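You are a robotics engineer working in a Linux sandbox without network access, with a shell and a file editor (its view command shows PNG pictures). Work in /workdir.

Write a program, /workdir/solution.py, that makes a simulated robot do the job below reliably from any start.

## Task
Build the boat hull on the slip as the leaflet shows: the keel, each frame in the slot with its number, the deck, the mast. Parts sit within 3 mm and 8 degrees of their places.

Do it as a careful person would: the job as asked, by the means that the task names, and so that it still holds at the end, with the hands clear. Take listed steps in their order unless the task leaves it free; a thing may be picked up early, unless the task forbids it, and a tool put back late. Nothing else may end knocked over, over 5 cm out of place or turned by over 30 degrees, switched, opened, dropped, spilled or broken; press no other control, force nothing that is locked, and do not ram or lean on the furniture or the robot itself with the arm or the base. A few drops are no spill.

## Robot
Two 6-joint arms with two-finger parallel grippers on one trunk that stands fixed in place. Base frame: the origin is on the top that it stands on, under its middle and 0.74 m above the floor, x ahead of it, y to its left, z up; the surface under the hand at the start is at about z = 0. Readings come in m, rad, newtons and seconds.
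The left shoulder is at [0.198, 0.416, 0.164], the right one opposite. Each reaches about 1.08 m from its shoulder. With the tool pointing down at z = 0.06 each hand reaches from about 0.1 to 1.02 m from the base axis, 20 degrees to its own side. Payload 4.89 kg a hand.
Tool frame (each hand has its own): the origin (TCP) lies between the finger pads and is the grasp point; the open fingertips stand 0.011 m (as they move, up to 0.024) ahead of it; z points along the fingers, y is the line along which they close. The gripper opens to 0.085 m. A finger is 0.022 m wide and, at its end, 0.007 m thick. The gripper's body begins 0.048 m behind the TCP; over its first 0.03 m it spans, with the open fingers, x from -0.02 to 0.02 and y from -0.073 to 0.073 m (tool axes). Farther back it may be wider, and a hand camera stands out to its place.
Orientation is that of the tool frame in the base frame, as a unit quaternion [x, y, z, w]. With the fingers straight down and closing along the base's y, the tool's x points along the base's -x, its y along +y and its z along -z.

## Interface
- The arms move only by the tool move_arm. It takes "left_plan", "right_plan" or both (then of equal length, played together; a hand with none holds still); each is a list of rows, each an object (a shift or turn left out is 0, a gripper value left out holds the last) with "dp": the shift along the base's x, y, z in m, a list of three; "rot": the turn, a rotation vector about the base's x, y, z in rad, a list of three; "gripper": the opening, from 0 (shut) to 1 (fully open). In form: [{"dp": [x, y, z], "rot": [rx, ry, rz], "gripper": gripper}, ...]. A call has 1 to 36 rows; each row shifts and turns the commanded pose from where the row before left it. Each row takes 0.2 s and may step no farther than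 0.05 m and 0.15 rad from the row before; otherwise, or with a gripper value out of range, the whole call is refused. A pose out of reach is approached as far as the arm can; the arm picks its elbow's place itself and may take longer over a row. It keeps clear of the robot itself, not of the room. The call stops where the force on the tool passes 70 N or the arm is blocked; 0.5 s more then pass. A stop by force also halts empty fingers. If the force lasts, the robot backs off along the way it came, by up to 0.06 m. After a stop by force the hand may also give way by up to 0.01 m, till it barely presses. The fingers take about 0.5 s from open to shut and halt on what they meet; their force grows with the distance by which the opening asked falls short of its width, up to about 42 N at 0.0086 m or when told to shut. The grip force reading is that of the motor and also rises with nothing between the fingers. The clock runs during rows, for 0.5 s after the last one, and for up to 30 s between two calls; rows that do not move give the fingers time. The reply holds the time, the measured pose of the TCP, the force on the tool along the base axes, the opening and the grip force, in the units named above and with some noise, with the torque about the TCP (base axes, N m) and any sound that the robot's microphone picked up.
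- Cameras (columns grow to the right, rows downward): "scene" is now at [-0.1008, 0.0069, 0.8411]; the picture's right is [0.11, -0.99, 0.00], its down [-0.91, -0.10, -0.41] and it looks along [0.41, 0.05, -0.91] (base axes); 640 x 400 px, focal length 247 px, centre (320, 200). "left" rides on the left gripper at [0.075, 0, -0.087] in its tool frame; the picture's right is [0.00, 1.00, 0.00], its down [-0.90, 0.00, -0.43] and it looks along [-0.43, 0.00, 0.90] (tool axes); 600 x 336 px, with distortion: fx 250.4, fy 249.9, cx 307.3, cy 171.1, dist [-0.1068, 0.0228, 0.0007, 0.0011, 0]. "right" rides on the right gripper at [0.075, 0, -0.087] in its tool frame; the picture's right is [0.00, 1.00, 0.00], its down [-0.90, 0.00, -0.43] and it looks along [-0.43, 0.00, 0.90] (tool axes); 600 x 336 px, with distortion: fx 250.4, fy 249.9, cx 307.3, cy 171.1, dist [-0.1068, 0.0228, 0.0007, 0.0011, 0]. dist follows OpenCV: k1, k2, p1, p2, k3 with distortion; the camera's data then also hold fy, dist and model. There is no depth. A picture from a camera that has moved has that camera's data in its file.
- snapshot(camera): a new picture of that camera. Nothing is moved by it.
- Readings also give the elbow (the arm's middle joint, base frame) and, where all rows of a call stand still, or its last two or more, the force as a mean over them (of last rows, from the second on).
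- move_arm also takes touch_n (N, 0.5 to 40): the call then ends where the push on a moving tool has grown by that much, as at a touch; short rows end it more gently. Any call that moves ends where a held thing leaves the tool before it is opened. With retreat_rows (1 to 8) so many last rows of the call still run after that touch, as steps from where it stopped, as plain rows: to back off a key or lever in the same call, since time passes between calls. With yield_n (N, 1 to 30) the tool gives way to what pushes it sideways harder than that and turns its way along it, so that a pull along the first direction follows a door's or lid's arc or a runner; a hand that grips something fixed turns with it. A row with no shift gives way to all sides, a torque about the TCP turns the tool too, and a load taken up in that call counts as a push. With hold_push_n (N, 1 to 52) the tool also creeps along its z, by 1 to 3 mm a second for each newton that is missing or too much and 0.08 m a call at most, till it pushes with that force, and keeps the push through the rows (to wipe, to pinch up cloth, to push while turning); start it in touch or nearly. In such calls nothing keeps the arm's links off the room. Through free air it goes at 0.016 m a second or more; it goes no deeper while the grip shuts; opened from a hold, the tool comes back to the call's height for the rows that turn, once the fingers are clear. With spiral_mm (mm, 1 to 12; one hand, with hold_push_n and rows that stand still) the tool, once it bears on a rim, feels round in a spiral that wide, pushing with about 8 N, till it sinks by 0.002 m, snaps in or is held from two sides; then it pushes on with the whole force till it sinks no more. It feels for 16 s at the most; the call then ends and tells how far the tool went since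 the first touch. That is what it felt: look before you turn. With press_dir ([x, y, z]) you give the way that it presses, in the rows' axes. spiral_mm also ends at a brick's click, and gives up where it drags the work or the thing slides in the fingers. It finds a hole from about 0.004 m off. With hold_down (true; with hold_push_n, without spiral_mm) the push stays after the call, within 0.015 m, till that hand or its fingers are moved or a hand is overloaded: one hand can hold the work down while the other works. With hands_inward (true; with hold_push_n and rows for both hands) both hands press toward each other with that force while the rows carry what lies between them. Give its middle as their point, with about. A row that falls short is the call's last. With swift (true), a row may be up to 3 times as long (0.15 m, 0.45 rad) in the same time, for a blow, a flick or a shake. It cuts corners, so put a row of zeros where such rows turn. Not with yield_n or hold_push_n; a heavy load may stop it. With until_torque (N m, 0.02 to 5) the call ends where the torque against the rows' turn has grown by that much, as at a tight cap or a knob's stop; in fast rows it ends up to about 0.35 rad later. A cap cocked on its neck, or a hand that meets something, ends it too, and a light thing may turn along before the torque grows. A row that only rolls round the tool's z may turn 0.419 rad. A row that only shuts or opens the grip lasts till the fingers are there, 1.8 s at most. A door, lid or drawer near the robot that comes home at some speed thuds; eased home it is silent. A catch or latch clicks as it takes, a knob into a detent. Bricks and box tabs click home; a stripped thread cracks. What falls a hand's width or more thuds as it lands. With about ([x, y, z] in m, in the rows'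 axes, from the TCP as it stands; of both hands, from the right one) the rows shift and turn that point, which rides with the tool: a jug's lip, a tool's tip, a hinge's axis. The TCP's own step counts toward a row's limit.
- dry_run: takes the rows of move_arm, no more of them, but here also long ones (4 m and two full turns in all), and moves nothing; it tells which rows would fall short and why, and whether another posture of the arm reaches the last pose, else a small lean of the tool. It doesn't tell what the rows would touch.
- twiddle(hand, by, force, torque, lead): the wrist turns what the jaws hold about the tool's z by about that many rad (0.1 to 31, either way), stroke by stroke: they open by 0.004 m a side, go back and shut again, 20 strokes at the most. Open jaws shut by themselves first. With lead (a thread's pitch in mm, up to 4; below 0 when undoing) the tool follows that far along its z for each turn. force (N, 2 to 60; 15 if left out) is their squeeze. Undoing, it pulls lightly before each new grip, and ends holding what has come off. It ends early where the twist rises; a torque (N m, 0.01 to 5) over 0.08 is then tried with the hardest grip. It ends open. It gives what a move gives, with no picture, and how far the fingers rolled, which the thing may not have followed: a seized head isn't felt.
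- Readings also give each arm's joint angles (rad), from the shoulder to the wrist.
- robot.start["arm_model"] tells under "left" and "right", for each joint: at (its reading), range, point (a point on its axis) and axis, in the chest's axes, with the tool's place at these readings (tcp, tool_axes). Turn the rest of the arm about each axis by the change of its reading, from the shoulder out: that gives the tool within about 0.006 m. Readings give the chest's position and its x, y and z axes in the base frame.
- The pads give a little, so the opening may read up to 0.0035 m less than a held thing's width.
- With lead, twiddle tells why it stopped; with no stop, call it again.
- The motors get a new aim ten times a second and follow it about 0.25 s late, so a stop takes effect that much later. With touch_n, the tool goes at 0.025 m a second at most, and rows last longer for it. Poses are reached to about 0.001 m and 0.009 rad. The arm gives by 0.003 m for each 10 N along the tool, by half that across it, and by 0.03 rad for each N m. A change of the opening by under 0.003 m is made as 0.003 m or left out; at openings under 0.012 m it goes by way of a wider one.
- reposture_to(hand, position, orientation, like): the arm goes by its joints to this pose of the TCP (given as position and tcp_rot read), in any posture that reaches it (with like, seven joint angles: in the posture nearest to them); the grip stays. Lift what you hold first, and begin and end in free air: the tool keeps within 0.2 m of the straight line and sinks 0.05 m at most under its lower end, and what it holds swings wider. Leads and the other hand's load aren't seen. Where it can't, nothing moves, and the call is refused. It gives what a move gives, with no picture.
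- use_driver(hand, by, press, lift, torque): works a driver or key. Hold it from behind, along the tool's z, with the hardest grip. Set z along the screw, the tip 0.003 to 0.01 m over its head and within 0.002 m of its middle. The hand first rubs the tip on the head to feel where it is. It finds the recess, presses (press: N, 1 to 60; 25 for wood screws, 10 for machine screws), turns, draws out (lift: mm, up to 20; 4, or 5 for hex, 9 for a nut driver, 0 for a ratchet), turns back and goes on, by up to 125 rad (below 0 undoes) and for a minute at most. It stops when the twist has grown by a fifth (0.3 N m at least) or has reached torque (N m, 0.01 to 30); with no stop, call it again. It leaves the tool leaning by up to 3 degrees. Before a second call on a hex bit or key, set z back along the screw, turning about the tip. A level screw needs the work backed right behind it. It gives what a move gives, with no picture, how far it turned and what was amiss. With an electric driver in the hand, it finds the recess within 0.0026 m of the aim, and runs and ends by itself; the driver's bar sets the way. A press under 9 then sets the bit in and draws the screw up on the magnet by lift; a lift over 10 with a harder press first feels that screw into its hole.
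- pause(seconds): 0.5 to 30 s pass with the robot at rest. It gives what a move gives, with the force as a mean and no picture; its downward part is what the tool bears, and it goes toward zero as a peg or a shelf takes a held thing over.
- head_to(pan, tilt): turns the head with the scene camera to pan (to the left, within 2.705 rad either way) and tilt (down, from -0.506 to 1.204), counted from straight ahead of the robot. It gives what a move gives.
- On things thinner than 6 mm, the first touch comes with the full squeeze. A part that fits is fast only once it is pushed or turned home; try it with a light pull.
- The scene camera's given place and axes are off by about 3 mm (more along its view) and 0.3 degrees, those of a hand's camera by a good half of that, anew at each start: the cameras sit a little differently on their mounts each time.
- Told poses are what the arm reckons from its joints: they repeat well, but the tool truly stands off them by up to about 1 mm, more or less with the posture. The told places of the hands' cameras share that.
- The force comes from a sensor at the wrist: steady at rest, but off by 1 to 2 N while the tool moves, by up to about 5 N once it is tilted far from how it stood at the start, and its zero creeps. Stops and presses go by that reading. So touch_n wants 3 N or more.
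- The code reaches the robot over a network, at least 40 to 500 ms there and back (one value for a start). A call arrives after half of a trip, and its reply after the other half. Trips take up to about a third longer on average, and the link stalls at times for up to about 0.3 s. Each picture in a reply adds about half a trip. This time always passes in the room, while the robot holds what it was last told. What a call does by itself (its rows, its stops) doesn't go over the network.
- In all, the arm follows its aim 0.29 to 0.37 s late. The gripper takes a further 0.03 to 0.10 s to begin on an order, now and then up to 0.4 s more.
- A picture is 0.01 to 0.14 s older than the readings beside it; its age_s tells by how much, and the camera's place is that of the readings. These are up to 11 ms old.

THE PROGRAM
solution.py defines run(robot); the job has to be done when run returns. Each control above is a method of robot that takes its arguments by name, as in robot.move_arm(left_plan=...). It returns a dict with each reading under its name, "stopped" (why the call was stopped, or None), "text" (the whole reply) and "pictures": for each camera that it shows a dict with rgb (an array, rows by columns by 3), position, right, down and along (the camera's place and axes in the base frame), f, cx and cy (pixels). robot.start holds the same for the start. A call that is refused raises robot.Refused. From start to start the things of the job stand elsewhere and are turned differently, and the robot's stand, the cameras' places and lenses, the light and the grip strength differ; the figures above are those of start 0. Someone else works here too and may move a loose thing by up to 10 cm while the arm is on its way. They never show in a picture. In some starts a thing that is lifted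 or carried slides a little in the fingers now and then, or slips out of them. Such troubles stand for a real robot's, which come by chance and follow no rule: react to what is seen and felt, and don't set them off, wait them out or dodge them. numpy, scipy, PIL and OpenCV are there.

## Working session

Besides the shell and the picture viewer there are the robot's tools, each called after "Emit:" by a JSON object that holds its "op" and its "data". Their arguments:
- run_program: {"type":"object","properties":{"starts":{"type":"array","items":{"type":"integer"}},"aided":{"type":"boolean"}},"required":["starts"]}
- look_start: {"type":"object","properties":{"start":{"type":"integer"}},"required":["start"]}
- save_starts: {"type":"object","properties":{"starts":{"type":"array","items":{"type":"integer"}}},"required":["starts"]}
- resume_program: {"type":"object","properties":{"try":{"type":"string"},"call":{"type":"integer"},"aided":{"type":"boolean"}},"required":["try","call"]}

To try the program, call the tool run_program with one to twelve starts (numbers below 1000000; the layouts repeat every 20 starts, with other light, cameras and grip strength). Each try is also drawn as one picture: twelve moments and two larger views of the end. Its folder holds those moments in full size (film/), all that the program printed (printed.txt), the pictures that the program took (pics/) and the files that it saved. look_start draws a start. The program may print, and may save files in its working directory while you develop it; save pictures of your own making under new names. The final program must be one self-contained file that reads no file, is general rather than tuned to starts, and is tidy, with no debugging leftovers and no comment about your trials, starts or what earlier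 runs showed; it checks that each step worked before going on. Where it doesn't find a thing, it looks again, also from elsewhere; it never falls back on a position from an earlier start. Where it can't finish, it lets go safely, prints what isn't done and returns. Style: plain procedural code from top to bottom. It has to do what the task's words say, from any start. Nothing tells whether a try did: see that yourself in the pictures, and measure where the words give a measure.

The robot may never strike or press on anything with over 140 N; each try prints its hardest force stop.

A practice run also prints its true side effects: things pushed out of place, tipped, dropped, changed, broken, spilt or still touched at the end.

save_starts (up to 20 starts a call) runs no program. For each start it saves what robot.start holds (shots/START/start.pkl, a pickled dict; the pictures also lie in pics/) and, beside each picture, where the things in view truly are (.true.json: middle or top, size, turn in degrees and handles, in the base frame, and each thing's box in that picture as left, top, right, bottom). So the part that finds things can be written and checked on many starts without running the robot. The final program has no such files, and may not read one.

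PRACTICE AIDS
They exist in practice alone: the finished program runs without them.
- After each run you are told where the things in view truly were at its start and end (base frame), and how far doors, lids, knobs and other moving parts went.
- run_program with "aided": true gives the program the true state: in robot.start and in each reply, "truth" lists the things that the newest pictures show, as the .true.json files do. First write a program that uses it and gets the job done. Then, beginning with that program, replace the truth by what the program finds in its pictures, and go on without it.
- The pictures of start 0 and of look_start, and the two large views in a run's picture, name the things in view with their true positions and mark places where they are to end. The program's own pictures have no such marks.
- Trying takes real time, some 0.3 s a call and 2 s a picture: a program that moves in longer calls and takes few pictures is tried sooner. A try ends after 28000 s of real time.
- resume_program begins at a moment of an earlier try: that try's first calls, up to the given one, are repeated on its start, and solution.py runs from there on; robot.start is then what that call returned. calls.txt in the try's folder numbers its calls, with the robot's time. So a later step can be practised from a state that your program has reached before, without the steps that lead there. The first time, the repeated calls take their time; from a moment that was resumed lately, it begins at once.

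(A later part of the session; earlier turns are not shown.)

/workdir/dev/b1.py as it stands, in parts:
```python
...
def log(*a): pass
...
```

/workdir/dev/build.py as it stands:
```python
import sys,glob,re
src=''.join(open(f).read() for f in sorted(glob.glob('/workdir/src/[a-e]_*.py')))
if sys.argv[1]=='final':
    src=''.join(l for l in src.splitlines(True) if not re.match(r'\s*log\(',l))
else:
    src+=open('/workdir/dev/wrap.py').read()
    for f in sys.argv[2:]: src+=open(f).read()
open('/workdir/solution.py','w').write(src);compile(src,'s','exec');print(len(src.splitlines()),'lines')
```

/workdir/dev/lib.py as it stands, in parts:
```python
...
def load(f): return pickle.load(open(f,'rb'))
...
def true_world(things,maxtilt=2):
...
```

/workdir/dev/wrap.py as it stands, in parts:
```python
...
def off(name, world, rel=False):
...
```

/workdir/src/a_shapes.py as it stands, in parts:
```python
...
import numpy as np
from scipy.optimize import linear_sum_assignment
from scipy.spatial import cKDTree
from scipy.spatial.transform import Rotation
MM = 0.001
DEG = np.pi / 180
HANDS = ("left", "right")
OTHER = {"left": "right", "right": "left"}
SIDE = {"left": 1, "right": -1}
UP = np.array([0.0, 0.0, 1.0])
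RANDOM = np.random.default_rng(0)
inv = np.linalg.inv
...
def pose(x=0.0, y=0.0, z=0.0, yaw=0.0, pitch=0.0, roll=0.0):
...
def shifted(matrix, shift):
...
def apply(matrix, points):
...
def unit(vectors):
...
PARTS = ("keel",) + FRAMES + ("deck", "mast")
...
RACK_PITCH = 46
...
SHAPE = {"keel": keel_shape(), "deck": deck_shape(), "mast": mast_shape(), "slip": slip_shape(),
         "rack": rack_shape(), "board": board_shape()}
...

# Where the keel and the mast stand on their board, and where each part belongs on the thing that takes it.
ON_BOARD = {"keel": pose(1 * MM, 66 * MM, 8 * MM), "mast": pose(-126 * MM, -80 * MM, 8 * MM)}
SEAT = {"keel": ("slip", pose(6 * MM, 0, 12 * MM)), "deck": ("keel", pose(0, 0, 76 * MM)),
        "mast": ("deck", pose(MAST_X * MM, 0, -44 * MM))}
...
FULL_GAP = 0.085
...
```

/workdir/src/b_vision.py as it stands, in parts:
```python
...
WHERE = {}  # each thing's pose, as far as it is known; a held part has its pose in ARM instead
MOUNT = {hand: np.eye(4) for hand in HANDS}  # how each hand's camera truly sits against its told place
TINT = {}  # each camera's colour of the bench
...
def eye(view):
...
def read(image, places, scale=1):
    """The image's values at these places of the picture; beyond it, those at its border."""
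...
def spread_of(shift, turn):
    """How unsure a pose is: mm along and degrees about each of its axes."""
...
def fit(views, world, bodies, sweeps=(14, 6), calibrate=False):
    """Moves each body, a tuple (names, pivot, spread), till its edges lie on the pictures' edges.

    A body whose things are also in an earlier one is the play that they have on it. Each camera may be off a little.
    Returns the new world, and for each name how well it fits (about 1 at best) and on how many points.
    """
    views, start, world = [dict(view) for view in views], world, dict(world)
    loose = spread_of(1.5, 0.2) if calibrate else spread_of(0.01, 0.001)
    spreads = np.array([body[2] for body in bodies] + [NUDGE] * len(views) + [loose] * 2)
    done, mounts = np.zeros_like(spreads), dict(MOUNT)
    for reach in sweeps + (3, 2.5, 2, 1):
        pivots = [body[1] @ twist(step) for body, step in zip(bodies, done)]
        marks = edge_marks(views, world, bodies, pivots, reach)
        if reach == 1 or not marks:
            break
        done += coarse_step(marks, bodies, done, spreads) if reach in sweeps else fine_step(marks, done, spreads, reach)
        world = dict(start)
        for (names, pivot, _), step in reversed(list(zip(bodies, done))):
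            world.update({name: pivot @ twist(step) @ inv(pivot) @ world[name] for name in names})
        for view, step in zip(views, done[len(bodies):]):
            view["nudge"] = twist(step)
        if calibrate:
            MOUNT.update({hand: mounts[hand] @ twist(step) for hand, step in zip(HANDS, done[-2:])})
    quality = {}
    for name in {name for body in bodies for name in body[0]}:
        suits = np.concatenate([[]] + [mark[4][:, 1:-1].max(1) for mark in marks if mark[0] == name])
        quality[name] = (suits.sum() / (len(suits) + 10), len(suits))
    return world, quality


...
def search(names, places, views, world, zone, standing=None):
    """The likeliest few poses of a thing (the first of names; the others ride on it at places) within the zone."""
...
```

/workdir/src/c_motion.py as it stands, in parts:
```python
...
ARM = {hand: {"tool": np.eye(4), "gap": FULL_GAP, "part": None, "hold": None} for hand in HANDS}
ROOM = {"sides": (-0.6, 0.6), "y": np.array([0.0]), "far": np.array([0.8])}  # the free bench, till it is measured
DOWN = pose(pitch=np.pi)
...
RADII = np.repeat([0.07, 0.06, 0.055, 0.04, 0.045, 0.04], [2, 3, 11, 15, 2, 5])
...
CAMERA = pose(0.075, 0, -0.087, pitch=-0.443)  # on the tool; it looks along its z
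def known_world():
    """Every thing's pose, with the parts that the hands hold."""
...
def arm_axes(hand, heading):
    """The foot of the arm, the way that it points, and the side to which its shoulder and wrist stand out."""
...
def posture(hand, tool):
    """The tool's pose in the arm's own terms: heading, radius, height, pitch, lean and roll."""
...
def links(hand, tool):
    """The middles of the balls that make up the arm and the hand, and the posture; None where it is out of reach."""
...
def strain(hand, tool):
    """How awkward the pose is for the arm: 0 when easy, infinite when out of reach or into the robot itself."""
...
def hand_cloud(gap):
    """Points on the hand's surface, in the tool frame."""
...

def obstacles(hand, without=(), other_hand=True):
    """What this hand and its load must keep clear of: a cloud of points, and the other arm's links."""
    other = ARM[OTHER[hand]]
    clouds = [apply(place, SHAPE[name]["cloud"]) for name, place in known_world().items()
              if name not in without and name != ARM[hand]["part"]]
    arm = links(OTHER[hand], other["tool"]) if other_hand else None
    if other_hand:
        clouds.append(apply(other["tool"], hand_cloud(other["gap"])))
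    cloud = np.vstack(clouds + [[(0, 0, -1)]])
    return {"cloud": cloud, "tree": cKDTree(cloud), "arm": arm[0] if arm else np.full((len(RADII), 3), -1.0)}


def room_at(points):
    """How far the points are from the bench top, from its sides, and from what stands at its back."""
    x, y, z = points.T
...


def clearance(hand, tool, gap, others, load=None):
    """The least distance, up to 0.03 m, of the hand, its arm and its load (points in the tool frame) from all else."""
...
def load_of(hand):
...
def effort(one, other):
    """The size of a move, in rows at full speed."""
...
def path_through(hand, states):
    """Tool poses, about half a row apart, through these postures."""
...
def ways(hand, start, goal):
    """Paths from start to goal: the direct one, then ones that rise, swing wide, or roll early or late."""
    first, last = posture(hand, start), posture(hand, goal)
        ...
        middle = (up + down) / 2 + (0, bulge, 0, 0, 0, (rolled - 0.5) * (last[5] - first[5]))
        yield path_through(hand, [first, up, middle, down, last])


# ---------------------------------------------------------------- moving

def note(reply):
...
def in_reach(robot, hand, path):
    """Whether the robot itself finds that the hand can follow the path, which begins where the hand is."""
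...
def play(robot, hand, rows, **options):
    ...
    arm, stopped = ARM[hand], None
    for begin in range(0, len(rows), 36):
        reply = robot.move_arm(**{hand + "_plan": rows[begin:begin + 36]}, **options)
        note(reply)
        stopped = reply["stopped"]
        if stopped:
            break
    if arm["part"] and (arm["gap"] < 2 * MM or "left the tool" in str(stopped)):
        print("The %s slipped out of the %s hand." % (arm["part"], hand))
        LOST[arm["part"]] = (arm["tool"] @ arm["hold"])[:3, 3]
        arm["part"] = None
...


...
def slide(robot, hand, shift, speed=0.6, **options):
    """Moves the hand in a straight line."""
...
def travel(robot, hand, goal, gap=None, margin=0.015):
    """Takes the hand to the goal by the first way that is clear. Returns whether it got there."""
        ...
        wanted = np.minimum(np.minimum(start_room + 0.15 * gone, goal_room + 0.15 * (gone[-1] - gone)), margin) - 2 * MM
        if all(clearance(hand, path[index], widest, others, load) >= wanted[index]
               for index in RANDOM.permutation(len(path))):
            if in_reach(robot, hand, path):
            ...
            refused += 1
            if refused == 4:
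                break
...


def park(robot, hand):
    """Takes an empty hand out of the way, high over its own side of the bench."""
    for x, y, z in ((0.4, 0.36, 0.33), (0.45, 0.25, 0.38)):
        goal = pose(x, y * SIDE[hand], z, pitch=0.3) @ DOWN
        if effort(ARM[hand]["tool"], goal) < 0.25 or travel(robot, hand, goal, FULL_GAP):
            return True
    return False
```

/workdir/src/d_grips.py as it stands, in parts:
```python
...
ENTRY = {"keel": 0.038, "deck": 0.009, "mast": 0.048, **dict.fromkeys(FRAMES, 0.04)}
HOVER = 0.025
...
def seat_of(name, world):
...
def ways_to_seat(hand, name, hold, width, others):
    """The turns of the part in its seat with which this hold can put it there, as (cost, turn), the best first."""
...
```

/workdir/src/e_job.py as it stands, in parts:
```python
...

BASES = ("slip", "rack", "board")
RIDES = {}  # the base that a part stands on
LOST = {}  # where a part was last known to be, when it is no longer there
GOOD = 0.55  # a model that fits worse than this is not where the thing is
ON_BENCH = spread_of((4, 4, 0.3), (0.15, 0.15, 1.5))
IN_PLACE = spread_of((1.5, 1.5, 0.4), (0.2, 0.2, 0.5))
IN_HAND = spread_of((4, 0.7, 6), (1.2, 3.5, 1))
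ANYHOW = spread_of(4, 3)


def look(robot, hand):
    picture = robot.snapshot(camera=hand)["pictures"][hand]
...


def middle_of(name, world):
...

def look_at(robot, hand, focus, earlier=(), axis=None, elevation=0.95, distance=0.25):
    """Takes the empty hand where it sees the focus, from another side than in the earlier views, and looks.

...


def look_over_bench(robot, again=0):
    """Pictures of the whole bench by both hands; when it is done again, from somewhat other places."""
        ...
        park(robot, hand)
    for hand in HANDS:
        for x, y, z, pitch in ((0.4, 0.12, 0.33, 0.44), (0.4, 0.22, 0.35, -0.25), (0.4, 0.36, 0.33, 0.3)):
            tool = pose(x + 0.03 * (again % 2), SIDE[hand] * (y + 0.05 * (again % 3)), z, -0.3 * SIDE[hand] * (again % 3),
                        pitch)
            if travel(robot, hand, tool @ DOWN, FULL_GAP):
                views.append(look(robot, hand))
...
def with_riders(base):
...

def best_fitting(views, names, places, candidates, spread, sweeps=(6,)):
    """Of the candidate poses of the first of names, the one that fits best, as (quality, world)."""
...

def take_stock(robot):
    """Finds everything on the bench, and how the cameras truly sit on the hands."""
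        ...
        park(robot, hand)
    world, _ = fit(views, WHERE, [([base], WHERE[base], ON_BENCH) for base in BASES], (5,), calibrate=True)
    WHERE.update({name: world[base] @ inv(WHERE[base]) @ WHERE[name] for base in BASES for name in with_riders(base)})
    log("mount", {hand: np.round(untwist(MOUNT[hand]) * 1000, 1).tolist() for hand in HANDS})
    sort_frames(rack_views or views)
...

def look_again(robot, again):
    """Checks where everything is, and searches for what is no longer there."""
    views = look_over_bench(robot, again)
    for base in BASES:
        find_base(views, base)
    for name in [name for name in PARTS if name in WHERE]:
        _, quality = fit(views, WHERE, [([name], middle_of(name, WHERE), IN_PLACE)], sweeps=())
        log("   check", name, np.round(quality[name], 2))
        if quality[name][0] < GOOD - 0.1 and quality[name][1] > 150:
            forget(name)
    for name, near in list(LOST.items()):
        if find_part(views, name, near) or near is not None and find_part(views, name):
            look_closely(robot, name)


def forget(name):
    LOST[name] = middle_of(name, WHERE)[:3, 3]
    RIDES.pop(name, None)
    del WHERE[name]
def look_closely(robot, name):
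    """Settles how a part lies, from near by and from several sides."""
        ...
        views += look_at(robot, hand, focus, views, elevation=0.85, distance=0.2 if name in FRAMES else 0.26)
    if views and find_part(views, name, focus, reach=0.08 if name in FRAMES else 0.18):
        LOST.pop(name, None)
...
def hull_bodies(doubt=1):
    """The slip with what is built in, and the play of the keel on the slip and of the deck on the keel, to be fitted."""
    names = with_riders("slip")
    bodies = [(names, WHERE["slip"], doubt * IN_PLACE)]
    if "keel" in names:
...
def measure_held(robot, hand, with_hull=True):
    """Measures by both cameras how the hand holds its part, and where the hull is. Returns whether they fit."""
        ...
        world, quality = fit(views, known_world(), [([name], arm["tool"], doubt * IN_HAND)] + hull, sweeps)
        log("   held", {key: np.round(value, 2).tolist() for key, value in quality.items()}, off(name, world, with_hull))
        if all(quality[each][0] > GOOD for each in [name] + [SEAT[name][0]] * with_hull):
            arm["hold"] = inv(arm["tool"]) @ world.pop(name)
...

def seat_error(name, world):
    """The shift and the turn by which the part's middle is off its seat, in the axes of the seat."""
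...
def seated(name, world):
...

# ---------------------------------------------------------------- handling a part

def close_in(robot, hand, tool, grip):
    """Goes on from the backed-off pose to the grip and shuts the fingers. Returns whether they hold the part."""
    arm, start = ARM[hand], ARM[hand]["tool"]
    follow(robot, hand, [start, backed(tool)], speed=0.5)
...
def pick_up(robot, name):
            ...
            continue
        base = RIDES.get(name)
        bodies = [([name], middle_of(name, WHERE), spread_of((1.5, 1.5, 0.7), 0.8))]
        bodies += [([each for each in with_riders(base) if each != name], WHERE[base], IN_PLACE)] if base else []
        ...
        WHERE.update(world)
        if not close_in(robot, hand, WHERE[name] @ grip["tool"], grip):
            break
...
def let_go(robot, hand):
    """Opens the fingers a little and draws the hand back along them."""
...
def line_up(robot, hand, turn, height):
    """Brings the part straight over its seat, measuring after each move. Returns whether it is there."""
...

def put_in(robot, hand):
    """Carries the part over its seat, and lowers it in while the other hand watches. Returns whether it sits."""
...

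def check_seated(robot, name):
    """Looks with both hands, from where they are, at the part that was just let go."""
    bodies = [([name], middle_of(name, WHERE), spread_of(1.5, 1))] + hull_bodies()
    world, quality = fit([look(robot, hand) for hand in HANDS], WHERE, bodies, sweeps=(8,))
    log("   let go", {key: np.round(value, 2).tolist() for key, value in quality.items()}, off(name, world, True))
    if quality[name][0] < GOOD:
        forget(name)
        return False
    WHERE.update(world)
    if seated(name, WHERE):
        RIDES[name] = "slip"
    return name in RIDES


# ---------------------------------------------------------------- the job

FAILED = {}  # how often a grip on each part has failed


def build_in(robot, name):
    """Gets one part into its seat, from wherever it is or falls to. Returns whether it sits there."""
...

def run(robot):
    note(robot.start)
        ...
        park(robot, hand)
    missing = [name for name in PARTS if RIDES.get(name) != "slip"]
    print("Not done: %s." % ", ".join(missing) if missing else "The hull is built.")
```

```bash
cd /workdir; python3 - <<'E'
p='src/c_motion.py';s=open(p).read()
a=s.index('def obstacles(');b=s.index('def room_at(')
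s=s[:a]+'''def obstacles(hand, without=(), other_tool=None, other_hand=True):
    """What this hand and its load must keep clear of: a cloud of points, and the other arm, where it is or will be."""
    other = ARM[OTHER[hand]]
    tool = other["tool"] if other_tool is None else other_tool
    clouds = [apply(place, SHAPE[name]["cloud"]) for name, place in WHERE.items() if name not in without]
    if other_hand:
        clouds += [apply(tool, points) for points in (hand_cloud(other["gap"]), load_of(OTHER[hand])) if points is not None]
    cloud, arm = np.vstack(clouds + [[(0, 0, -1)]]), other_hand and links(OTHER[hand], tool)
    return {"cloud": cloud, "tree": cKDTree(cloud), "arm": arm[0] if arm else np.full((len(RADII), 3), -1.0)}


'''+s[b:]
s=s.replace('''    """Paths from start to goal: the direct one, then ones that rise, swing wide, or roll early or late."""''','''    """Paths from start to goal: the direct one, ones that rise, swing wide or roll early or late, then random ones."""''')
s=s.replace('''        yield path_through(hand, [first, up, middle, down, last])
''','''        yield path_through(hand, [first, up, middle, down, last])
    for size in np.linspace(0.3, 1.3, 250):
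        detours = size * (RANDOM.normal(size=(2, 6)) * (0.3, 0.07, 0.05, 0.3, 0.3, 0.4) + (0, 0, 0.06, 0, 0, 0))
        yield path_through(hand, [first, first + detours[0], last + detours[1], last])
''')
s=s.replace('''        reply = robot.move_arm(**{hand + "_plan": rows[begin:begin + 36]}, **options)
        note(reply)
        stopped = reply["stopped"]
''','''        try:
            reply = robot.move_arm(**{hand + "_plan": rows[begin:begin + 36]}, **options)
        except robot.Refused as refusal:
            print("A move of the %s hand was refused: %s" % (hand, refusal))
            return False
        note(reply)
        stopped = reply["stopped"]
''')
s=s.replace('''        if all(clearance(hand, path[index], widest, others, load) >= wanted[index]
               for index in RANDOM.permutation(len(path))):''','''        if all(clearance(hand, path[index], widest, others, load) >= wanted[index] and strain(hand, path[index]) < np.inf
               for index in RANDOM.permutation(len(path))):''')
s=s.replace('''            if refused == 4:''','''            if refused == 6:''')
open(p,'w').write(s)

p='src/e_job.py';s=open(p).read()
def swap(start,end,new):
    global s
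    a=s.index(start);b=s.index(end,a);s=s[:a]+new+s[b:]
swap('BASES = (','def look(robot','''BASES = ("slip", "rack", "board")
RIDES = {}  # the base that a part stands on
GOOD = 0.55  # a model that fits worse than this is not where the thing is
SURE = 0.7  # a part that was searched for has to fit this well from near by
ON_BENCH = spread_of((4, 4, 0.2), (0.08, 0.08, 1.5))
IN_PLACE = spread_of((1.5, 1.5, 0.3), (0.15, 0.15, 0.5))
IN_HAND = spread_of((4, 0.7, 6), (1.2, 3.5, 1))
ANYHOW = spread_of(4, 3)


''')
swap('def look_at(','def look_over_bench','''def look_at(robot, hand, focus, earlier=(), axis=None, elevation=0.95, distance=0.25, other_tool=None):
    """Takes the empty hand where it sees the focus, from another side than in the earlier views, and looks.

    It looks about along the axis, if one is given, and leaves room for the other hand to go on to other_tool.
    Returns a list with the view, or an empty one.
    """
    others, later, options = obstacles(hand), obstacles(hand, other_tool=other_tool), []
    for azimuth, steeper, farther in itertools.product(np.arange(18) * 20 * DEG, (0, 0.25, 0.5), (0, 0.05, 0.11)):
        rise = elevation + steeper
        ray = np.array([np.cos(azimuth) * np.cos(rise), np.sin(azimuth) * np.cos(rise), np.sin(rise)])
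        tool = pose(yaw=azimuth + np.pi, pitch=rise - 1.27) @ DOWN
        tool[:3, 3] = focus + (distance + farther) * ray - tool[:3, :3] @ CAMERA[:3, 3]
        cost = strain(hand, tool) + 2 * steeper + 8 * farther + 0.02 * effort(ARM[hand]["tool"], tool)
        cost += sum(12 * max(ray @ unit(view["told"][:3, 3] - focus) - 0.7, 0) for view in earlier)
        if axis is not None:
            cost += 3 * abs(abs(unit(ray[:2]) @ unit(axis[:2])) - 0.93)
        if cost < np.inf:
            sight = focus + np.outer(np.linspace(0.04, distance, 16), ray)
            options.append((cost + 0.3 * (others["tree"].query(sight)[0] < 0.012).sum(), tool))
    clear = (tool for _, tool in sorted(options, key=lambda option: option[0])
             if all(clearance(hand, tool, FULL_GAP, each) > 0.018 for each in (others, later)))
    for tool in itertools.islice(clear, 6):
        if travel(robot, hand, tool, FULL_GAP):
            return [look(robot, hand)]
    return []


''')
swap('def best_fitting(','def take_stock','''def level(base):
    """Takes it that the base, with what stands on it, lies flat on the bench."""
    x, y, _ = WHERE[base][:3, 3]
    change = pose(x, y, 0, np.arctan2(WHERE[base][1, 0], WHERE[base][0, 0])) @ inv(WHERE[base])
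    WHERE.update({name: change @ WHERE[name] for name in with_riders(base)})


def pooled(quality, names):
    """How well these things fit together, and by how much their edges speak for them in all."""
    fits, counts = np.array([quality[name] for name in names]).T
    return fits @ counts / max(counts.sum(), 1), (fits - 0.5) @ counts


def rests(name, world):
    """Whether a part can lie like this: on the free bench or on another thing, and not sunk into the bench."""
    cloud = apply(world[name], SHAPE[name]["cloud"])
    under = np.vstack([apply(place, SHAPE[other]["cloud"]) for other, place in world.items() if other != name]
                      + [cloud * (1, 1, 0)])
    return (cloud[:, 2].min() > -6 * MM and cKDTree(under).query(cloud)[0].min() < 8 * MM
            and room_at(cloud.mean(0, keepdims=True) + 0.01 * UP)[0] > 0)


def best_fitting(views, names, places, candidates, spread):
    """Of the candidate poses of the first of names, the one that fits best, as (quality, poses of these things)."""
    best = (0, 0, {})
    for candidate in candidates:
        world = {**known_world(), **{name: candidate @ place for name, place in zip(names, places)}}
        world, quality = fit(views, world, [(names, middle_of(names[0], world), spread)], sweeps=(7,))
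        log("   candidate", names[0], np.round(middle_of(names[0], world)[:3, 3], 3), np.round(pooled(quality, names), 2).tolist(), off(names[0], world), names[0] in BASES or rests(names[0], world))
        if pooled(quality, names)[1] > best[1] and (names[0] in BASES or rests(names[0], world)):
            best = (*pooled(quality, names), {name: world[name] for name in names})
    return best[0], best[2]


def find_base(views, base):
    """Finds the slip, the rack or the board, with the parts that stand on it: where it was, or else anywhere."""
    names = with_riders(base)
    if base in WHERE:
        level(base)
        guesses, places = [WHERE[base]], [inv(WHERE[base]) @ WHERE[name] for name in names]
    else:
        guesses, places = [], [np.eye(4)] + [AT_START[name] for name in names[1:]]
    quality, poses = best_fitting(views, names, places, guesses, ON_BENCH)
    if quality < SURE:
        rest = {name: place for name, place in known_world().items() if name not in names}
        found = search(names, places, views, rest, ((0.05, -0.65), (0.62, 0.65)), standing=0)
        quality, poses = best_fitting(views, names, places, guesses + found, ON_BENCH)
    if quality > GOOD:
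        WHERE.update(poses)
    return quality > GOOD


def find_part(views, name, near=None, reach=0.35, needed=GOOD):
    """Finds a part that may lie anyhow: near a point, or else anywhere on the bench."""
    guesses = [WHERE.pop(name)] if name in WHERE else []
    low, high = (0.03, ROOM["sides"][0]), (min(ROOM["far"].max(), 0.7), ROOM["sides"][1])
    zone = (low, high) if near is None else np.clip([near[:2] - reach, near[:2] + reach], low, high)
    found = search([name], [np.eye(4)], views, WHERE, zone)
    quality, poses = best_fitting(views, [name], [np.eye(4)], guesses + found, ANYHOW)
    if quality > needed:
        WHERE.update(poses)
    return quality > needed


def sort_frames(views):
    """Tells the frames in the rack apart by their widths: exchanges pairs while that makes them fit better."""
    def merit(world):
        return pooled(fit(views, world, [(FRAMES, world["rack"], spread_of(0.5, 0.2))], sweeps=())[1], FRAMES)[1]

    best = merit(WHERE)
    for _ in range(5):
        trials = [{**WHERE, one: WHERE[other], other: WHERE[one]} for one, other in itertools.combinations(FRAMES, 2)]
        merits = [merit(world) for world in trials]
        log("frames", round(best), np.round(merits))
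        if max(merits) <= best:
            break
        best = max(merits)
        WHERE.update(trials[np.argmax(merits)])


''')
swap('    world, _ = fit(views, WHERE, [([base], WHERE[base], ON_BENCH)','    log("mount"','''    for base in BASES:
        level(base)
    world, _ = fit(views, WHERE, [([base], WHERE[base], ON_BENCH) for base in BASES], (5,), calibrate=True)
    WHERE.update({name: world[base] @ inv(WHERE[base]) @ WHERE[name] for base in BASES for name in with_riders(base)})
''')
swap('def look_again(','def forget(','''def look_again(robot, again):
    """Searches for the lost parts, and checks that all else is where it was."""
    views = look_over_bench(robot, again)
    for base in BASES:
        find_base(views, base)
    for name, near in list(LOST.items()):
        if find_part(views, name, near) or near is not None and find_part(views, name):
            look_closely(robot, name)
    if not LOST:
        names = [name for name in PARTS if RIDES.get(name) != "slip" or "deck" not in with_riders("slip")]
        for name in names:
            _, quality = fit(views, WHERE, [([name], middle_of(name, WHERE), IN_PLACE)], sweeps=())
            log("   check", name, np.round(quality[name], 2).tolist())
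            if quality[name][0] < 0.4 and quality[name][1] > 150:
                forget(name)


''')
s=s.replace("find_part(views, name, focus, reach=0.08 if name in FRAMES else 0.18):","find_part(views, name, focus, 0.08 if name in FRAMES else 0.18, SURE):")
s=s.replace('''    names = with_riders("slip")
    bodies = [(names, WHERE["slip"]''','''    level("slip")
    names = with_riders("slip")
    bodies = [(names, WHERE["slip"]''')
s=s.replace('''        if all(quality[each][0] > GOOD for each in [name] + [SEAT[name][0]] * with_hull):''','''        if quality[name][0] > GOOD and (not with_hull or pooled(quality, hull[0][0])[0] > GOOD):''')
s=s.replace('''log("   held", {key: np.round(value, 2).tolist() for key, value in quality.items()}, off''','''log("   held", name, np.round(quality[name], 2).tolist(), with_hull and np.round(pooled(quality, hull[0][0]), 2).tolist(), off''')
swap('        base = RIDES.get(name)\n','        if not close_in(','''        if not measure_lying(look(robot, hand), name):
            return False
''')
s=s.replace('''def seat_error(name, world):''','''def measure_lying(view, name):
    """Measures where exactly a part is, with its base if it stands on one. Returns whether it is about there."""
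    bodies = [([name], middle_of(name, WHERE), spread_of((1.5, 1.5, 0.7), 0.8))]
    if name in RIDES:
        level(RIDES[name])
        play = spread_of(0.4, 2.5) if name == "mast" else spread_of((1.5, 0.4, 0.2), (1, 0.3, 0.3))
        bodies = [(with_riders(RIDES[name]), WHERE[RIDES[name]], IN_PLACE), ([name], WHERE[name], play)]
    world, quality = fit([view], WHERE, bodies, sweeps=(8,))
    log("   before grip", np.round(quality[name], 2).tolist(), np.round(pooled(quality, bodies[0][0]), 2).tolist(), off(name, world))
    there = min(quality[name][0], pooled(quality, bodies[0][0])[0]) > GOOD
    if there:
        WHERE.update(world)
    return there


def seat_error(name, world):''')
swap('def put_in(','def check_seated(','''def carry_over_seat(robot, hand):
    """Carries the part to above its seat. Returns the turn with which it is to sit there, or None."""
    arm = ARM[hand]
    name = arm["part"]
    park(robot, OTHER[hand])
    for _, turn in ways_to_seat(hand, name, arm["hold"], arm["gap"], obstacles(hand, other_hand=False))[:4]:
        tool = seat_of(name, WHERE) @ turn @ inv(arm["hold"])
        if travel(robot, hand, shifted(tool, (ENTRY[name] + HOVER) * UP)) and in_reach(robot, hand, [arm["tool"], tool]):
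            return turn
        if not arm["part"]:
            break
    return None


def lower_in(robot, hand, turn, push):
    """Lines the part up and lowers it till it bears. Returns whether it is in its seat; if not, raises it again."""
    arm = ARM[hand]
    name = arm["part"]
    if line_up(robot, hand, turn, ENTRY[name] + 5 * MM):
        slide(robot, hand, -(ENTRY[name] + 7.5 * MM) * UP, touch_n=push)
        if arm["part"] and measure_held(robot, hand) and seated(name, known_world()):
            return True
    if arm["part"]:
        height = (arm["tool"] @ arm["hold"])[2, 3] - seat_of(name, WHERE)[2, 3]
        slide(robot, hand, max(ENTRY[name] + 0.012 - height, 0.003) * UP, speed=0.4)
    return False


def put_in(robot, hand):
    """Puts the part into its seat while the other hand watches, if need be from several sides. Returns whether it sits."""
    arm, views = ARM[hand], []
    name = arm["part"]
    for push in (8, 12, 16):
        turn = carry_over_seat(robot, hand) if arm["part"] else None
        if turn is None:
            break
        seat = seat_of(name, WHERE)
        views += look_at(robot, OTHER[hand], apply(seat, (0, 0, ENTRY[name] + 0.02)), views, arm["tool"][:3, 1], 0.6,
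                         0.25 if name in FRAMES else 0.28, seat @ turn @ inv(arm["hold"]))
        for _ in range(2):
            if arm["part"] and not measure_held(robot, hand):
                find_base([look(robot, each) for each in HANDS], "slip")
                break
            if arm["part"] and lower_in(robot, hand, turn, push):
                let_go(robot, hand)
                return check_seated(robot, name)
    return False


''')
swap('def check_seated(','# ---------------------------------------------------------------- the job','''def check_seated(robot, name):
    """Looks with both hands, from where they are, at the part that was just let go, and at those built in before."""
    bodies = hull_bodies() + [([name], middle_of(name, WHERE), spread_of(1.5, 1))]
    world, quality = fit([look(robot, hand) for hand in HANDS], WHERE, bodies, sweeps=(8,))
    log("   let go", {key: np.round(value, 2).tolist() for key, value in quality.items()}, off(name, world, True))
    if quality[name][0] < GOOD:
        forget(name)
        return False
    WHERE.update(world)
    if seated(name, WHERE):
        RIDES[name] = "slip"
    for frame in FRAMES if name in FRAMES else ():
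        if frame in quality and quality[frame][0] < 0.4 and quality[frame][1] > 100:
            forget(frame)
    return name in RIDES


''')
s=s.replace('''FAILED = {}  # how often a grip on each part has failed


''','')
s=s.replace('''# ---------------------------------------------------------------- handling a part
''','''# ---------------------------------------------------------------- handling a part

FAILED = {}  # how often a grip on each part has failed

''')
swap('def run(robot):','    for hand in HANDS:\n        if ARM[hand]["part"]:\n            put_down','''def missing_parts():
    return [name for name in PARTS if RIDES.get(name) != "slip"]


def run(robot):
    note(robot.start)
    if not take_stock(robot):
        print("Not done: the slip, the rack and the board were not all found. Nothing was touched.")
        return
    for _ in range(len(PARTS) + 3):
        if not missing_parts() or not build_in(robot, missing_parts()[0]):
            break
''')
s=s.replace('''    missing = [name for name in PARTS if RIDES.get(name) != "slip"]
    print("Not done: %s." % ", ".join(missing) if missing else "The hull is built.")''','''    print("Not done: %s." % ", ".join(missing_parts()) if missing_parts() else "The hull is built.")''')
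open(p,'w').write(s)

p='src/a_shapes.py';s=open(p).read()
s=s.replace('from scipy.optimize import linear_sum_assignment\n','')
s=s.replace('''# Where the keel and the mast stand on their board, and where each part belongs on the thing that takes it.
ON_BOARD = {"keel": pose(1 * MM, 66 * MM, 8 * MM), "mast": pose(-126 * MM, -80 * MM, 8 * MM)}
''','''# Where the holders of the board and of the rack are, and where each part belongs on the thing that takes it.
HOLDER = {"keel": pose(1 * MM, 66 * MM, 8 * MM), "mast": pose(-126 * MM, -80 * MM, 8 * MM)}
HOLDER.update({name: pose(0, RACK_PITCH * MM * (i - 2), 8 * MM) for i, name in enumerate(FRAMES)})
''')
open(p,'w').write(s)
p='src/e_job.py';s=open(p).read();s=s.replace('AT_START','HOLDER');open(p,'w').write(s)
p='src/b_vision.py';s=open(p).read()
s=s.replace('''MOUNT = {hand''','''LOST = {}  # where a part was last known to be, when it is no longer there
MOUNT = {hand''')
s=s.replace("loose = spread_of(1.5, 0.2) if","loose = spread_of((1.7, 1.7, 2.5), 0.2) if")
open(p,'w').write(s)
E
cat > dev/q1.py <<'E'
__name__='x';exec(open('/workdir/dev/b1.py').read())
for s in range(20):
    things=[]
    for c in('scene','left','right'): things+=json.load(open(f'/workdir/shots/{s}/pics/000_{c}.true.json'))['things']
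    W=true_world(things,10)
    if 'mast' not in W: print(s,'no mast');continue
    m=W['mast'][:3,3];out=[]
    for h in np.arange(-1.0,1.0,0.2):
        foot,ahead,aside=arm_axes('right',h)
        out.append(min(np.linalg.norm((foot+k*aside-m)[:2]) for k in (0,0.05,0.1,0.158))-0.065)
    print(s,np.round(m[:2]*1000),np.round(np.array(out)*1000).astype(int))
print([posture('right',pose(x,-y,z,0,p)@DOWN)[0].round(2) for x,y,z,p in ((0.4, 0.12, 0.33, 0.44), (0.4, 0.22, 0.35, -0.25), (0.4, 0.36, 0.33, 0.3),(0.45,0.25,0.38,0.3))])
E
python3 dev/q1.py
```

```text
0 [ 165. -272.] [  4 -26 -41 -21   9  40  70  89 106 116]
1 [ 225. -368.] [-19  13  44  67  87 100 108 108 108 108]
2 [ 226. -377.] [-11  20  51  71  91 101 106 106 106 106]
3 [ 231. -381.] [ -5  27  58  77  96 106 110 110 110 110]
4 [ 229. -373.] [-12  19  50  73  93 104 110 110 110 110]
5 [ 239. -310.] [-13   1  27  58  89 114 134 144 145 145]
6 [ 205. -355.] [-41 -10  21  44  64  81  91  94  94  94]
7 [ 235. -366.] [-13  18  50  76  96 110 118 118 118 118]
8 [ 213. -310.] [-33 -25   2  33  65  88 108 119 123 123]
9 [ 218. -323.] [-37 -18  11  43  73  93 110 120 120 120]
10 [ 218. -364.] [-26   5  36  59  79  93 103 103 103 103]
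11 [ 221. -377.] [-14  17  47  67  86  96 102 102 102 102]
12 [ 226. -314.] [-26 -12  16  47  78 101 120 130 132 132]
13 [ 239. -372.] [ -6  25  57  82 102 114 120 120 120 120]
14 [ 223. -369.] [-19  12  43  66  86  98 106 106 106 106]
15 no mast
16 [ 239. -310.] [-13   1  27  58  89 114 134 144 145 145]
17 [ 229. -361.] [-20  11  42  69  89 104 114 114 114 114]
18 [ 227. -369.] [-17  15  46  69  89 102 110 110 110 110]
19 [ 239. -360.] [-12  18  49  79  99 114 124 124 124 124]
[np.float64(0.34), np.float64(0.22), np.float64(-0.18), np.float64(0.08)]
```

```bash
cd /workdir; python3 - <<'E'
p='src/c_motion.py';s=open(p).read()
a=s.index('def park(')
s=s[:a]+'''def park(robot, hand):
    """Takes an empty hand out of the way, high over its own side; not so far while unseen things may meet its shoulder."""
    for x, y, z in ((0.4, 0.36 if WHERE else 0.29, 0.33), (0.42, 0.28, 0.35), (0.45, 0.22, 0.38)):
        goal = pose(x, y * SIDE[hand], z, pitch=0.3) @ DOWN
        if effort(ARM[hand]["tool"], goal) < 0.25 or travel(robot, hand, goal, FULL_GAP):
            return True
    return False
'''
open(p,'w').write(s)
p='src/e_job.py';s=open(p).read()
s=s.replace('''(0.4, 0.36, 0.33, 0.3)):
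            tool = pose(x + 0.03 * (again % 2), SIDE[hand] * (y + 0.05 * (again % 3)), z, -0.3 * SIDE[hand] * (again % 3),
                        pitch)
''','''(0.4, 0.29, 0.33, 0.3)):
            tool = pose(x + 0.04 * (again % 2), SIDE[hand] * y, z, 0.35 * ((again + 1) % 3 - 1), pitch)
''')
open(p,'w').write(s)
E
cat > dev/sum.py <<'E'
import sys,re,glob
for r in sys.argv[1:]:
  for run in sorted(glob.glob(f'/workdir/runs/{r}*')):
    L=open(run+'/log.txt').read().split('\n')
    n=lambda k:sum(k in l for l in L)
    print('##',run.split('/')[-1],L[-2].strip(),'| dry',n(' dry '),'noway',n('no way'),'lineups',n('line up'),'|',open(run+'/printed.txt').read().strip().replace('\n',' / ')[:300])
    last=''
    for l in L:
        m=re.search(r'== (.*) attempt (\d+)',l)
        s=None
        if m and int(m[2])>=2: s=l
        elif any(k in l for k in('MOVED','HEARD','missed','hand over','TEXT','Error','INJECT','refused')): s=l
        elif 'STOP' in l and 'changed by as much' not in l: s=l
        elif 'seat error' in l and 'held' in last:
            e=[float(x) for x in re.findall(r'-?\d+\.\d*',l.split('[',1)[1])]
            if max(map(abs,e[:3]))>2.2 or sum(x*x for x in e[3:])**.5>(4 if 'frame' in l else 2): s=l+' '+last[last.find('off'):]
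        elif ' held ' in l or 'before grip' in l:
            q=[float(x) for x in re.findall(r'\[(-?\d+\.\d*),',l)]
            if min(q)<0.62: s=l
        if s: print('  ',re.sub(r' +',' ',s)[:150])
        last=l
E
python3 dev/build.py dev
```

```text
1643 lines
```

Emit:
{"op": "run_program", "data": {"starts": [0,19,5,8], "aided": true}}

```text
start 0: the program ran to its end; ended at 813 s after 611 calls; force stops 0; side effects: none; picture: runs/010_start0/film.png
truly, at the start (base frame, m): building slip middle [0.254, 0.055, 0.025], turned 21.0 degrees; boat keel middle [0.311, -0.145, 0.051], turned -8.0 degrees; bow frame middle [0.35, 0.434, 0.038], turned -91.0 degrees; fore frame middle [0.212, 0.436, 0.038], turned -91.0 degrees; midship frame middle [0.396, 0.434, 0.038], turned -91.0 degrees; aft frame middle [0.304, 0.435, 0.038], turned -91.0 degrees; stern frame middle [0.258, 0.435, 0.038], turned -91.0 degrees; boat deck middle [0.296, -0.236, 0.021], turned 172.0 degrees; boat mast middle [0.165, -0.272, 0.099], turned -98.0 degrees; leaflet middle [0.566, 0.163, 0.133], turned -95.0 degrees; leaflet middle [0.519, 1.035, 0.303], turned -90.0 degrees; keel and deck board middle [0.301, -0.21, 0.017], turned -98.0 degrees
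truly, at the end (base frame, m): building slip middle [0.254, 0.055, 0.025], turned 21.0 degrees; boat keel middle [0.26, 0.057, 0.055], turned 20.0 degrees; bow frame middle [0.334, 0.084, 0.058], turned 110.0 degrees; fore frame middle [0.292, 0.069, 0.058], turned -70.0 degrees; midship frame middle [0.252, 0.054, 0.058], turned 110.0 degrees; aft frame middle [0.305, 0.138, 0.011], turned -165.0 degrees; stern frame middle [0.259, 0.436, 0.038], turned -91.0 degrees; boat deck middle [0.296, -0.236, 0.021], turned 172.0 degrees; boat mast middle [0.17, -0.27, 0.099], turned -98.0 degrees; frame rack board middle [0.305, 0.435, 0.016], turned -91.0 degrees; leaflet middle [0.566, 0.163, 0.133], turned -95.0 degrees; keel and deck board middle [0.301, -0.21, 0.017], turned -98.0 degrees; lime spindle blank middle [0.613, -0.35, 0.023], turned -169.0 degrees; cherry spindle blank middle [0.605, -0.435, 0.018], turned 174.0 degrees; walnut spindle blank middle [0.59, -0.51, 0.021], turned -178.0 degrees; pear bowl blank middle [0.63, 0.565, 0.021], turned -171.0 degrees
The frame 4 slipped out of the left hand.
Not done: frame 4, frame 5, deck, mast.

start 19: the program ran to its end; ended at 505 s after 362 calls; force stops 0; side effects: none; picture: runs/010_start19/film.png
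truly, at the start (base frame, m): building slip middle [0.351, 0.001, 0.025], turned -106.0 degrees; boat keel middle [0.366, -0.214, 0.051], turned 0.0 degrees; bow frame middle [0.386, 0.321, 0.038], turned -62.0 degrees; fore frame middle [0.264, 0.256, 0.038], turned -62.0 degrees; midship frame middle [0.427, 0.343, 0.038], turned -62.0 degrees; aft frame middle [0.345, 0.3, 0.038], turned -62.0 degrees; stern frame middle [0.305, 0.278, 0.038], turned -62.0 degrees; boat deck middle [0.435, -0.357, 0.021], turned 161.0 degrees; boat mast middle [0.239, -0.36, 0.099], turned -90.0 degrees; frame rack board middle [0.345, 0.3, 0.016], turned -62.0 degrees; leaflet middle [0.631, 0.047, 0.133], turned -91.0 degrees; pear bowl blank middle [0.68, 0.465, 0.021], turned -171.0 degrees; oak bowl blank middle [0.665, 0.585, 0.017], turned -126.0 degrees; keel and deck board middle [0.365, -0.28, 0.017], turned -90.0 degrees
truly, at the end (base frame, m): building slip middle [0.351, 0.001, 0.025], turned -106.0 degrees; boat keel middle [0.35, -0.005, 0.055], turned -106.0 degrees; bow frame middle [0.328, -0.081, 0.058], turned -16.0 degrees; fore frame middle [0.34, -0.039, 0.058], turned -16.0 degrees; midship frame middle [0.352, 0.004, 0.058], turned -16.0 degrees; aft frame middle [0.364, 0.046, 0.058], turned -16.0 degrees; stern frame middle [0.376, 0.088, 0.058], turned -16.0 degrees; boat deck middle [0.35, -0.005, 0.101], turned -106.0 degrees; boat mast middle [0.348, -0.018, 0.135], turned -57.0 degrees; frame rack board middle [0.346, 0.3, 0.016], turned -62.0 degrees; keel and deck board middle [0.365, -0.281, 0.017], turned -90.0 degrees; lime spindle blank middle [0.663, -0.45, 0.023], turned -169.0 degrees; pear bowl blank middle [0.68, 0.465, 0.021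], turned -171.0 degrees; cherry spindle blank middle [0.655, -0.535, 0.018], turned 174.0 degrees
The hull is built.

start 5: the program ran to its end; ended at 470 s after 344 calls; force stops 0; side effects: none; picture: runs/010_start5/film.png
truly, at the start (base frame, m): building slip middle [0.314, 0.08, 0.025], turned -140.0 degrees; boat keel middle [0.366, -0.164, 0.051], turned 0.0 degrees; bow frame middle [0.384, 0.37, 0.038], turned -63.0 degrees; fore frame middle [0.26, 0.308, 0.038], turned -63.0 degrees; midship frame middle [0.425, 0.39, 0.038], turned -63.0 degrees; aft frame middle [0.342, 0.349, 0.038], turned -63.0 degrees; stern frame middle [0.301, 0.329, 0.038], turned -63.0 degrees; boat deck middle [0.364, -0.257, 0.021], turned 180.0 degrees; boat mast middle [0.239, -0.31, 0.099], turned -90.0 degrees; leaflet middle [0.618, 0.138, 0.133], turned -87.0 degrees; frame rack board middle [0.342, 0.349, 0.016], turned -63.0 degrees; keel and deck board middle [0.365, -0.23, 0.017], turned -90.0 degrees; pear bowl blank middle [0.68, 0.515, 0.021], turned -171.0 degrees; oak bowl blank middle [0.665, 0.635, 0.017], turned -126.0 degrees
truly, at the end (base frame, m): building slip middle [0.314, 0.08, 0.025], turned -140.0 degrees; boat keel middle [0.31, 0.077, 0.055], turned -140.0 degrees; bow frame middle [0.25, 0.026, 0.058], turned -50.0 degrees; fore frame middle [0.284, 0.054, 0.058], turned -50.0 degrees; midship frame middle [0.317, 0.082, 0.058], turned -50.0 degrees; aft frame middle [0.351, 0.11, 0.058], turned -50.0 degrees; stern frame middle [0.385, 0.139, 0.058], turned -50.0 degrees; boat deck middle [0.31, 0.077, 0.101], turned -140.0 degrees; boat mast middle [0.298, 0.069, 0.135], turned -51.0 degrees; frame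 rack board middle [0.342, 0.349, 0.016], turned -64.0 degrees; keel and deck board middle [0.365, -0.23, 0.017], turned -90.0 degrees; leaflet middle [0.618, 0.138, 0.133], turned -87.0 degrees; lime spindle blank middle [0.663, -0.4, 0.023], turned -169.0 degrees; cherry spindle blank middle [0.655, -0.485, 0.018], turned 174.0 degrees; walnut spindle blank middle [0.64, -0.56, 0.021], turned -178.0 degrees; pear bowl blank middle [0.68, 0.515, 0.021], turned -171.0 degrees
The hull is built.

start 8: the program ran to its end; ended at 416 s after 297 calls; force stops 0; side effects: none; picture: runs/010_start8/film.png
truly, at the start (base frame, m): building slip middle [0.33, 0.075, 0.025], turned -36.0 degrees; boat keel middle [0.335, -0.16, 0.051], turned 2.0 degrees; bow frame middle [0.406, 0.362, 0.038], turned -102.0 degrees; fore frame middle [0.271, 0.391, 0.038], turned -102.0 degrees; midship frame middle [0.451, 0.353, 0.038], turned -102.0 degrees; aft frame middle [0.361, 0.372, 0.038], turned -102.0 degrees; stern frame middle [0.316, 0.381, 0.038], turned -102.0 degrees; boat deck middle [0.386, -0.341, 0.019], turned -42.0 degrees; boat mast middle [0.213, -0.31, 0.099], turned -88.0 degrees; leaflet middle [0.619, 0.057, 0.133], turned -93.0 degrees; frame rack board middle [0.361, 0.372, 0.016], turned -102.0 degrees; pear bowl blank middle [0.68, 0.515, 0.021], turned -171.0 degrees; oak bowl blank middle [0.665, 0.635, 0.017], turned -126.0 degrees; keel and deck board middle [0.336, -0.226, 0.017], turned -88.0 degrees
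truly, at the end (base frame, m): building slip middle [0.33, 0.075, 0.025], turned -36.0 degrees; boat keel middle [0.335, 0.072, 0.055], turned -36.0 degrees; bow frame middle [0.399, 0.025, 0.058], turned -126.0 degrees; fore frame middle [0.363, 0.051, 0.058], turned 53.0 degrees; midship frame middle [0.328, 0.077, 0.058], turned -127.0 degrees; aft frame middle [0.293, 0.103, 0.058], turned -126.0 degrees; stern frame middle [0.257, 0.129, 0.058], turned -127.0 degrees; boat deck middle [0.335, 0.072, 0.101], turned -36.0 degrees; boat mast middle [0.345, 0.064, 0.135], turned -36.0 degrees; frame rack board middle [0.362, 0.372, 0.016], turned -102.0 degrees; keel and deck board middle [0.336, -0.226, 0.017], turned -88.0 degrees; lime spindle blank middle [0.663, -0.4, 0.023], turned -169.0 degrees; cherry spindle blank middle [0.655, -0.485, 0.018], turned 174.0 degrees; walnut spindle blank middle [0.64, -0.56, 0.021], turned -178.0 degrees; leaflet middle [0.619, 0.057, 0.133], turned -93.0 degrees; pear bowl blank middle [0.68, 0.515, 0.021], turned -171.0 degrees
The hull is built.
```

```bash
cd /workdir; python3 dev/sum.py 010; grep -h "frames\|mount" runs/010*/log.txt | cut -c1-160
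```

```text
## 010_start0 813.2 #611 p216 END cpu 215 | dry 6 noway 7 lineups 42 | The frame 4 slipped out of the left hand. / Not done: frame 4, frame 5, deck, mast.
    75.6 #57 p14 MOVED mast [0.165, -0.272, 0.099] -98.0 -> [0.17, -0.27, 0.099] -98.0 4
    197.4 #141 p47 seat error frame 2 [6.1 0. 9.6] [0.2 1. 0.2] off(-2.2 8.0 -10.0 tilt 2/2) rel(-3.4 9.0 -10.0)
    220.9 #168 p61 STOP stopped in row 9 (right hand): the arm was blocked; the commanded pose is now the measured one [[-0.3, 1.8, -1.5]]
    220.9 #168 p61 TEXT ['the right wrist leant on something, up to 37 N']
    222.1 #170 p61 STOP stopped in row 3 (right hand): the arm was blocked; the commanded pose is now the measured one [[-0.8, 1.7, -1.4]]
    222.1 #170 p61 TEXT ['the right wrist leant on something, up to 48 N']
    224.2 #173 p63 TEXT ['the right wrist leant on something, up to 21 N']
    230.5 #184 p71 seat error frame 2 [-4.1 0. 14.6] [ 0.2 -2.6 -0.1] off(1.6 -2.3 -6.9 tilt 2/18) rel(0.1 -1.4 -6.9)
    294.8 #258 p114 hand over frame 2 cost 0.1 [0.34 0.053 0.172]
    319.0 #272 p116 == frame 2 attempt 2 hand right lost []
    416.9 #334 p138 STOP stopped in row 21 (left hand): the held thing left the tool; the commanded pose is now the measured one [[0.2, 0.9, -0.8]]
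    416.9 #334 p138 HEARD thud
    418.5 #335 p138 == frame 4 attempt 2 hand None lost ['frame 4']
    435.8 #355 p144 == frame 4 attempt 3 hand None lost ['frame 4']
    487.1 #388 p153 == frame 4 attempt 4 hand None lost ['frame 4']
    535.5 #419 p162 == frame 4 attempt 5 hand None lost ['frame 4']
    584.0 #450 p171 == frame 4 attempt 6 hand None lost ['frame 4']
    606.6 #470 p177 == frame 4 attempt 7 hand None lost ['frame 4']
    636.2 #492 p183 == frame 4 attempt 8 hand None lost ['frame 4']
    690.1 #525 p192 == frame 4 attempt 9 hand None lost ['frame 4']
    734.1 #556 p201 == frame 4 attempt 10 hand None lost ['frame 4']
    755.1 #576 p207 == frame 4 attempt 11 hand None lost ['frame 4']
## 010_start19 505.0 #362 p133 END cpu 103 | dry 0 noway 0 lineups 28 | The hull is built.
    137.3 #82 p25 before grip [0.47, 38.0] [0.83, 352.43] off(0.1 0.8 -0.0 tilt 1/0)
    185.9 #114 p34 == frame 1 attempt 2 hand None lost []
    210.0 #122 p35 == frame 1 attempt 3 hand left lost []
    306.3 #201 p68 seat error frame 3 [-0.4 0.9 17.4] [ 0.5 -1.2 -0.5] off(0.5 0.8 0.3 tilt 1/1) rel(-0.1 0.5 -0.1)
    316.7 #213 p76 seat error frame 3 [-0.4 0.7 17.8] [ 0.3 -1.3 -0.3] off(0.6 0.8 0.6 tilt 0/1) rel(0.8 1.3 0.3)
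## 010_start5 470.3 #344 p135 END cpu 84 | dry 0 noway 0 lineups 33 | The hull is built.
    154.0 #88 p29 before grip [0.6, 64.0] [0.88, 413.75] off(-0.6 -0.1 0.0 tilt 0/0)
    214.7 #137 p48 seat error frame 2 [ 0.6 0.8 18.1] [ 0.8 0.4 -0. ] off(1.1 0.9 -0.7 tilt 1/3) rel(1.1 1.7 -0.3)
    235.4 #161 p64 seat error frame 2 [0.3 0.7 4.9] [-0.5 2.4 0.5] off(0.8 -0.4 -0.1 tilt 2/2) rel(0.8 -0.1 0.4)
## 010_start8 415.9 #297 p108 END cpu 77 | dry 0 noway 0 lineups 23 | The hull is built.
  75.6 #57 p14 mount {'left': [0.3, 0.7, -0.3, -0.5, -1.6, 3.3], 'right': [1.1, -1.1, -4.0, -2.5, 0.7, -1.0]}
  75.6 #57 p14 frames 88 [141. 127. 133.  86.  76.  93. 134. 116.  63. 138.]
  75.6 #57 p14 frames 141 [ 88.  74. 116. 107. 180. 165. 164. 168. 118. 190.]
  75.6 #57 p14 frames 190 [138. 120. 137. 142. 228. 232. 150. 207. 127. 141.]
  75.6 #57 p14 frames 232 [152. 162. 163. 179. 188. 190. 165. 290. 167. 164.]
  75.6 #57 p14 frames 290 [212. 184. 200. 238. 207. 228. 226. 232. 191. 199.]
  68.9 #50 p14 mount {'left': [1.1, 1.7, -2.6, -0.6, 0.8, 2.1], 'right': [-0.7, 1.2, -1.1, 2.3, -1.4, 1.7]}
  68.9 #50 p14 frames 39 [ 81.  29. 106.  42.  38.  34.  84.  83. 107.  90.]
  68.9 #50 p14 frames 107 [155.  28. 180. 114.  29. 110. 158.  62.  39. 178.]
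  68.9 #50 p14 frames 180 [130.  42. 107. 134.  97. 206. 230. 120. 106. 229.]
  68.9 #50 p14 frames 230 [164.  91. 158. 152. 152. 305. 180. 170. 105. 183.]
  68.9 #50 p14 frames 305 [206. 165. 189. 225. 185. 230. 229. 210. 175. 206.]
  78.0 #50 p14 mount {'left': [-0.5, 1.1, 0.3, 0.5, 0.8, 0.5], 'right': [-0.5, 0.1, -4.0, -2.0, 1.2, 2.2]}
  78.0 #50 p14 frames 71 [132. 148. 112.  67.  78.  74. 119. 112.  68. 135.]
  78.0 #50 p14 frames 148 [214.  71. 208. 144.  70. 143. 191.  91.  67. 209.]
  78.0 #50 p14 frames 214 [148.  78. 161. 161. 132. 255. 241. 160. 137. 276.]
  78.0 #50 p14 frames 276 [209. 136. 190. 191. 194. 338. 221. 213. 147. 214.]
  78.0 #50 p14 frames 338 [237. 198. 221. 254. 227. 276. 255. 241. 208. 241.]
  70.4 #50 p14 mount {'left': [0.2, 0.8, 2.3, -0.3, -0.1, 1.8], 'right': [-0.1, -2.0, 1.1, 2.3, -5.4, 1.3]}
  70.4 #50 p14 frames 92 [146.  81. 169.  98.  77.  85. 132. 138. 160. 136.]
  70.4 #50 p14 frames 169 [120.  97.  92. 121. 151. 190. 210. 200. 238. 188.]
  70.4 #50 p14 frames 238 [187.  93. 160. 193. 144. 260. 286. 172. 169. 288.]
  70.4 #50 p14 frames 288 [237. 144. 169. 235. 189. 230. 366. 188. 200. 238.]
  70.4 #50 p14 frames 366 [263. 225. 247. 288. 239. 286. 288. 267. 227. 260.]
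```

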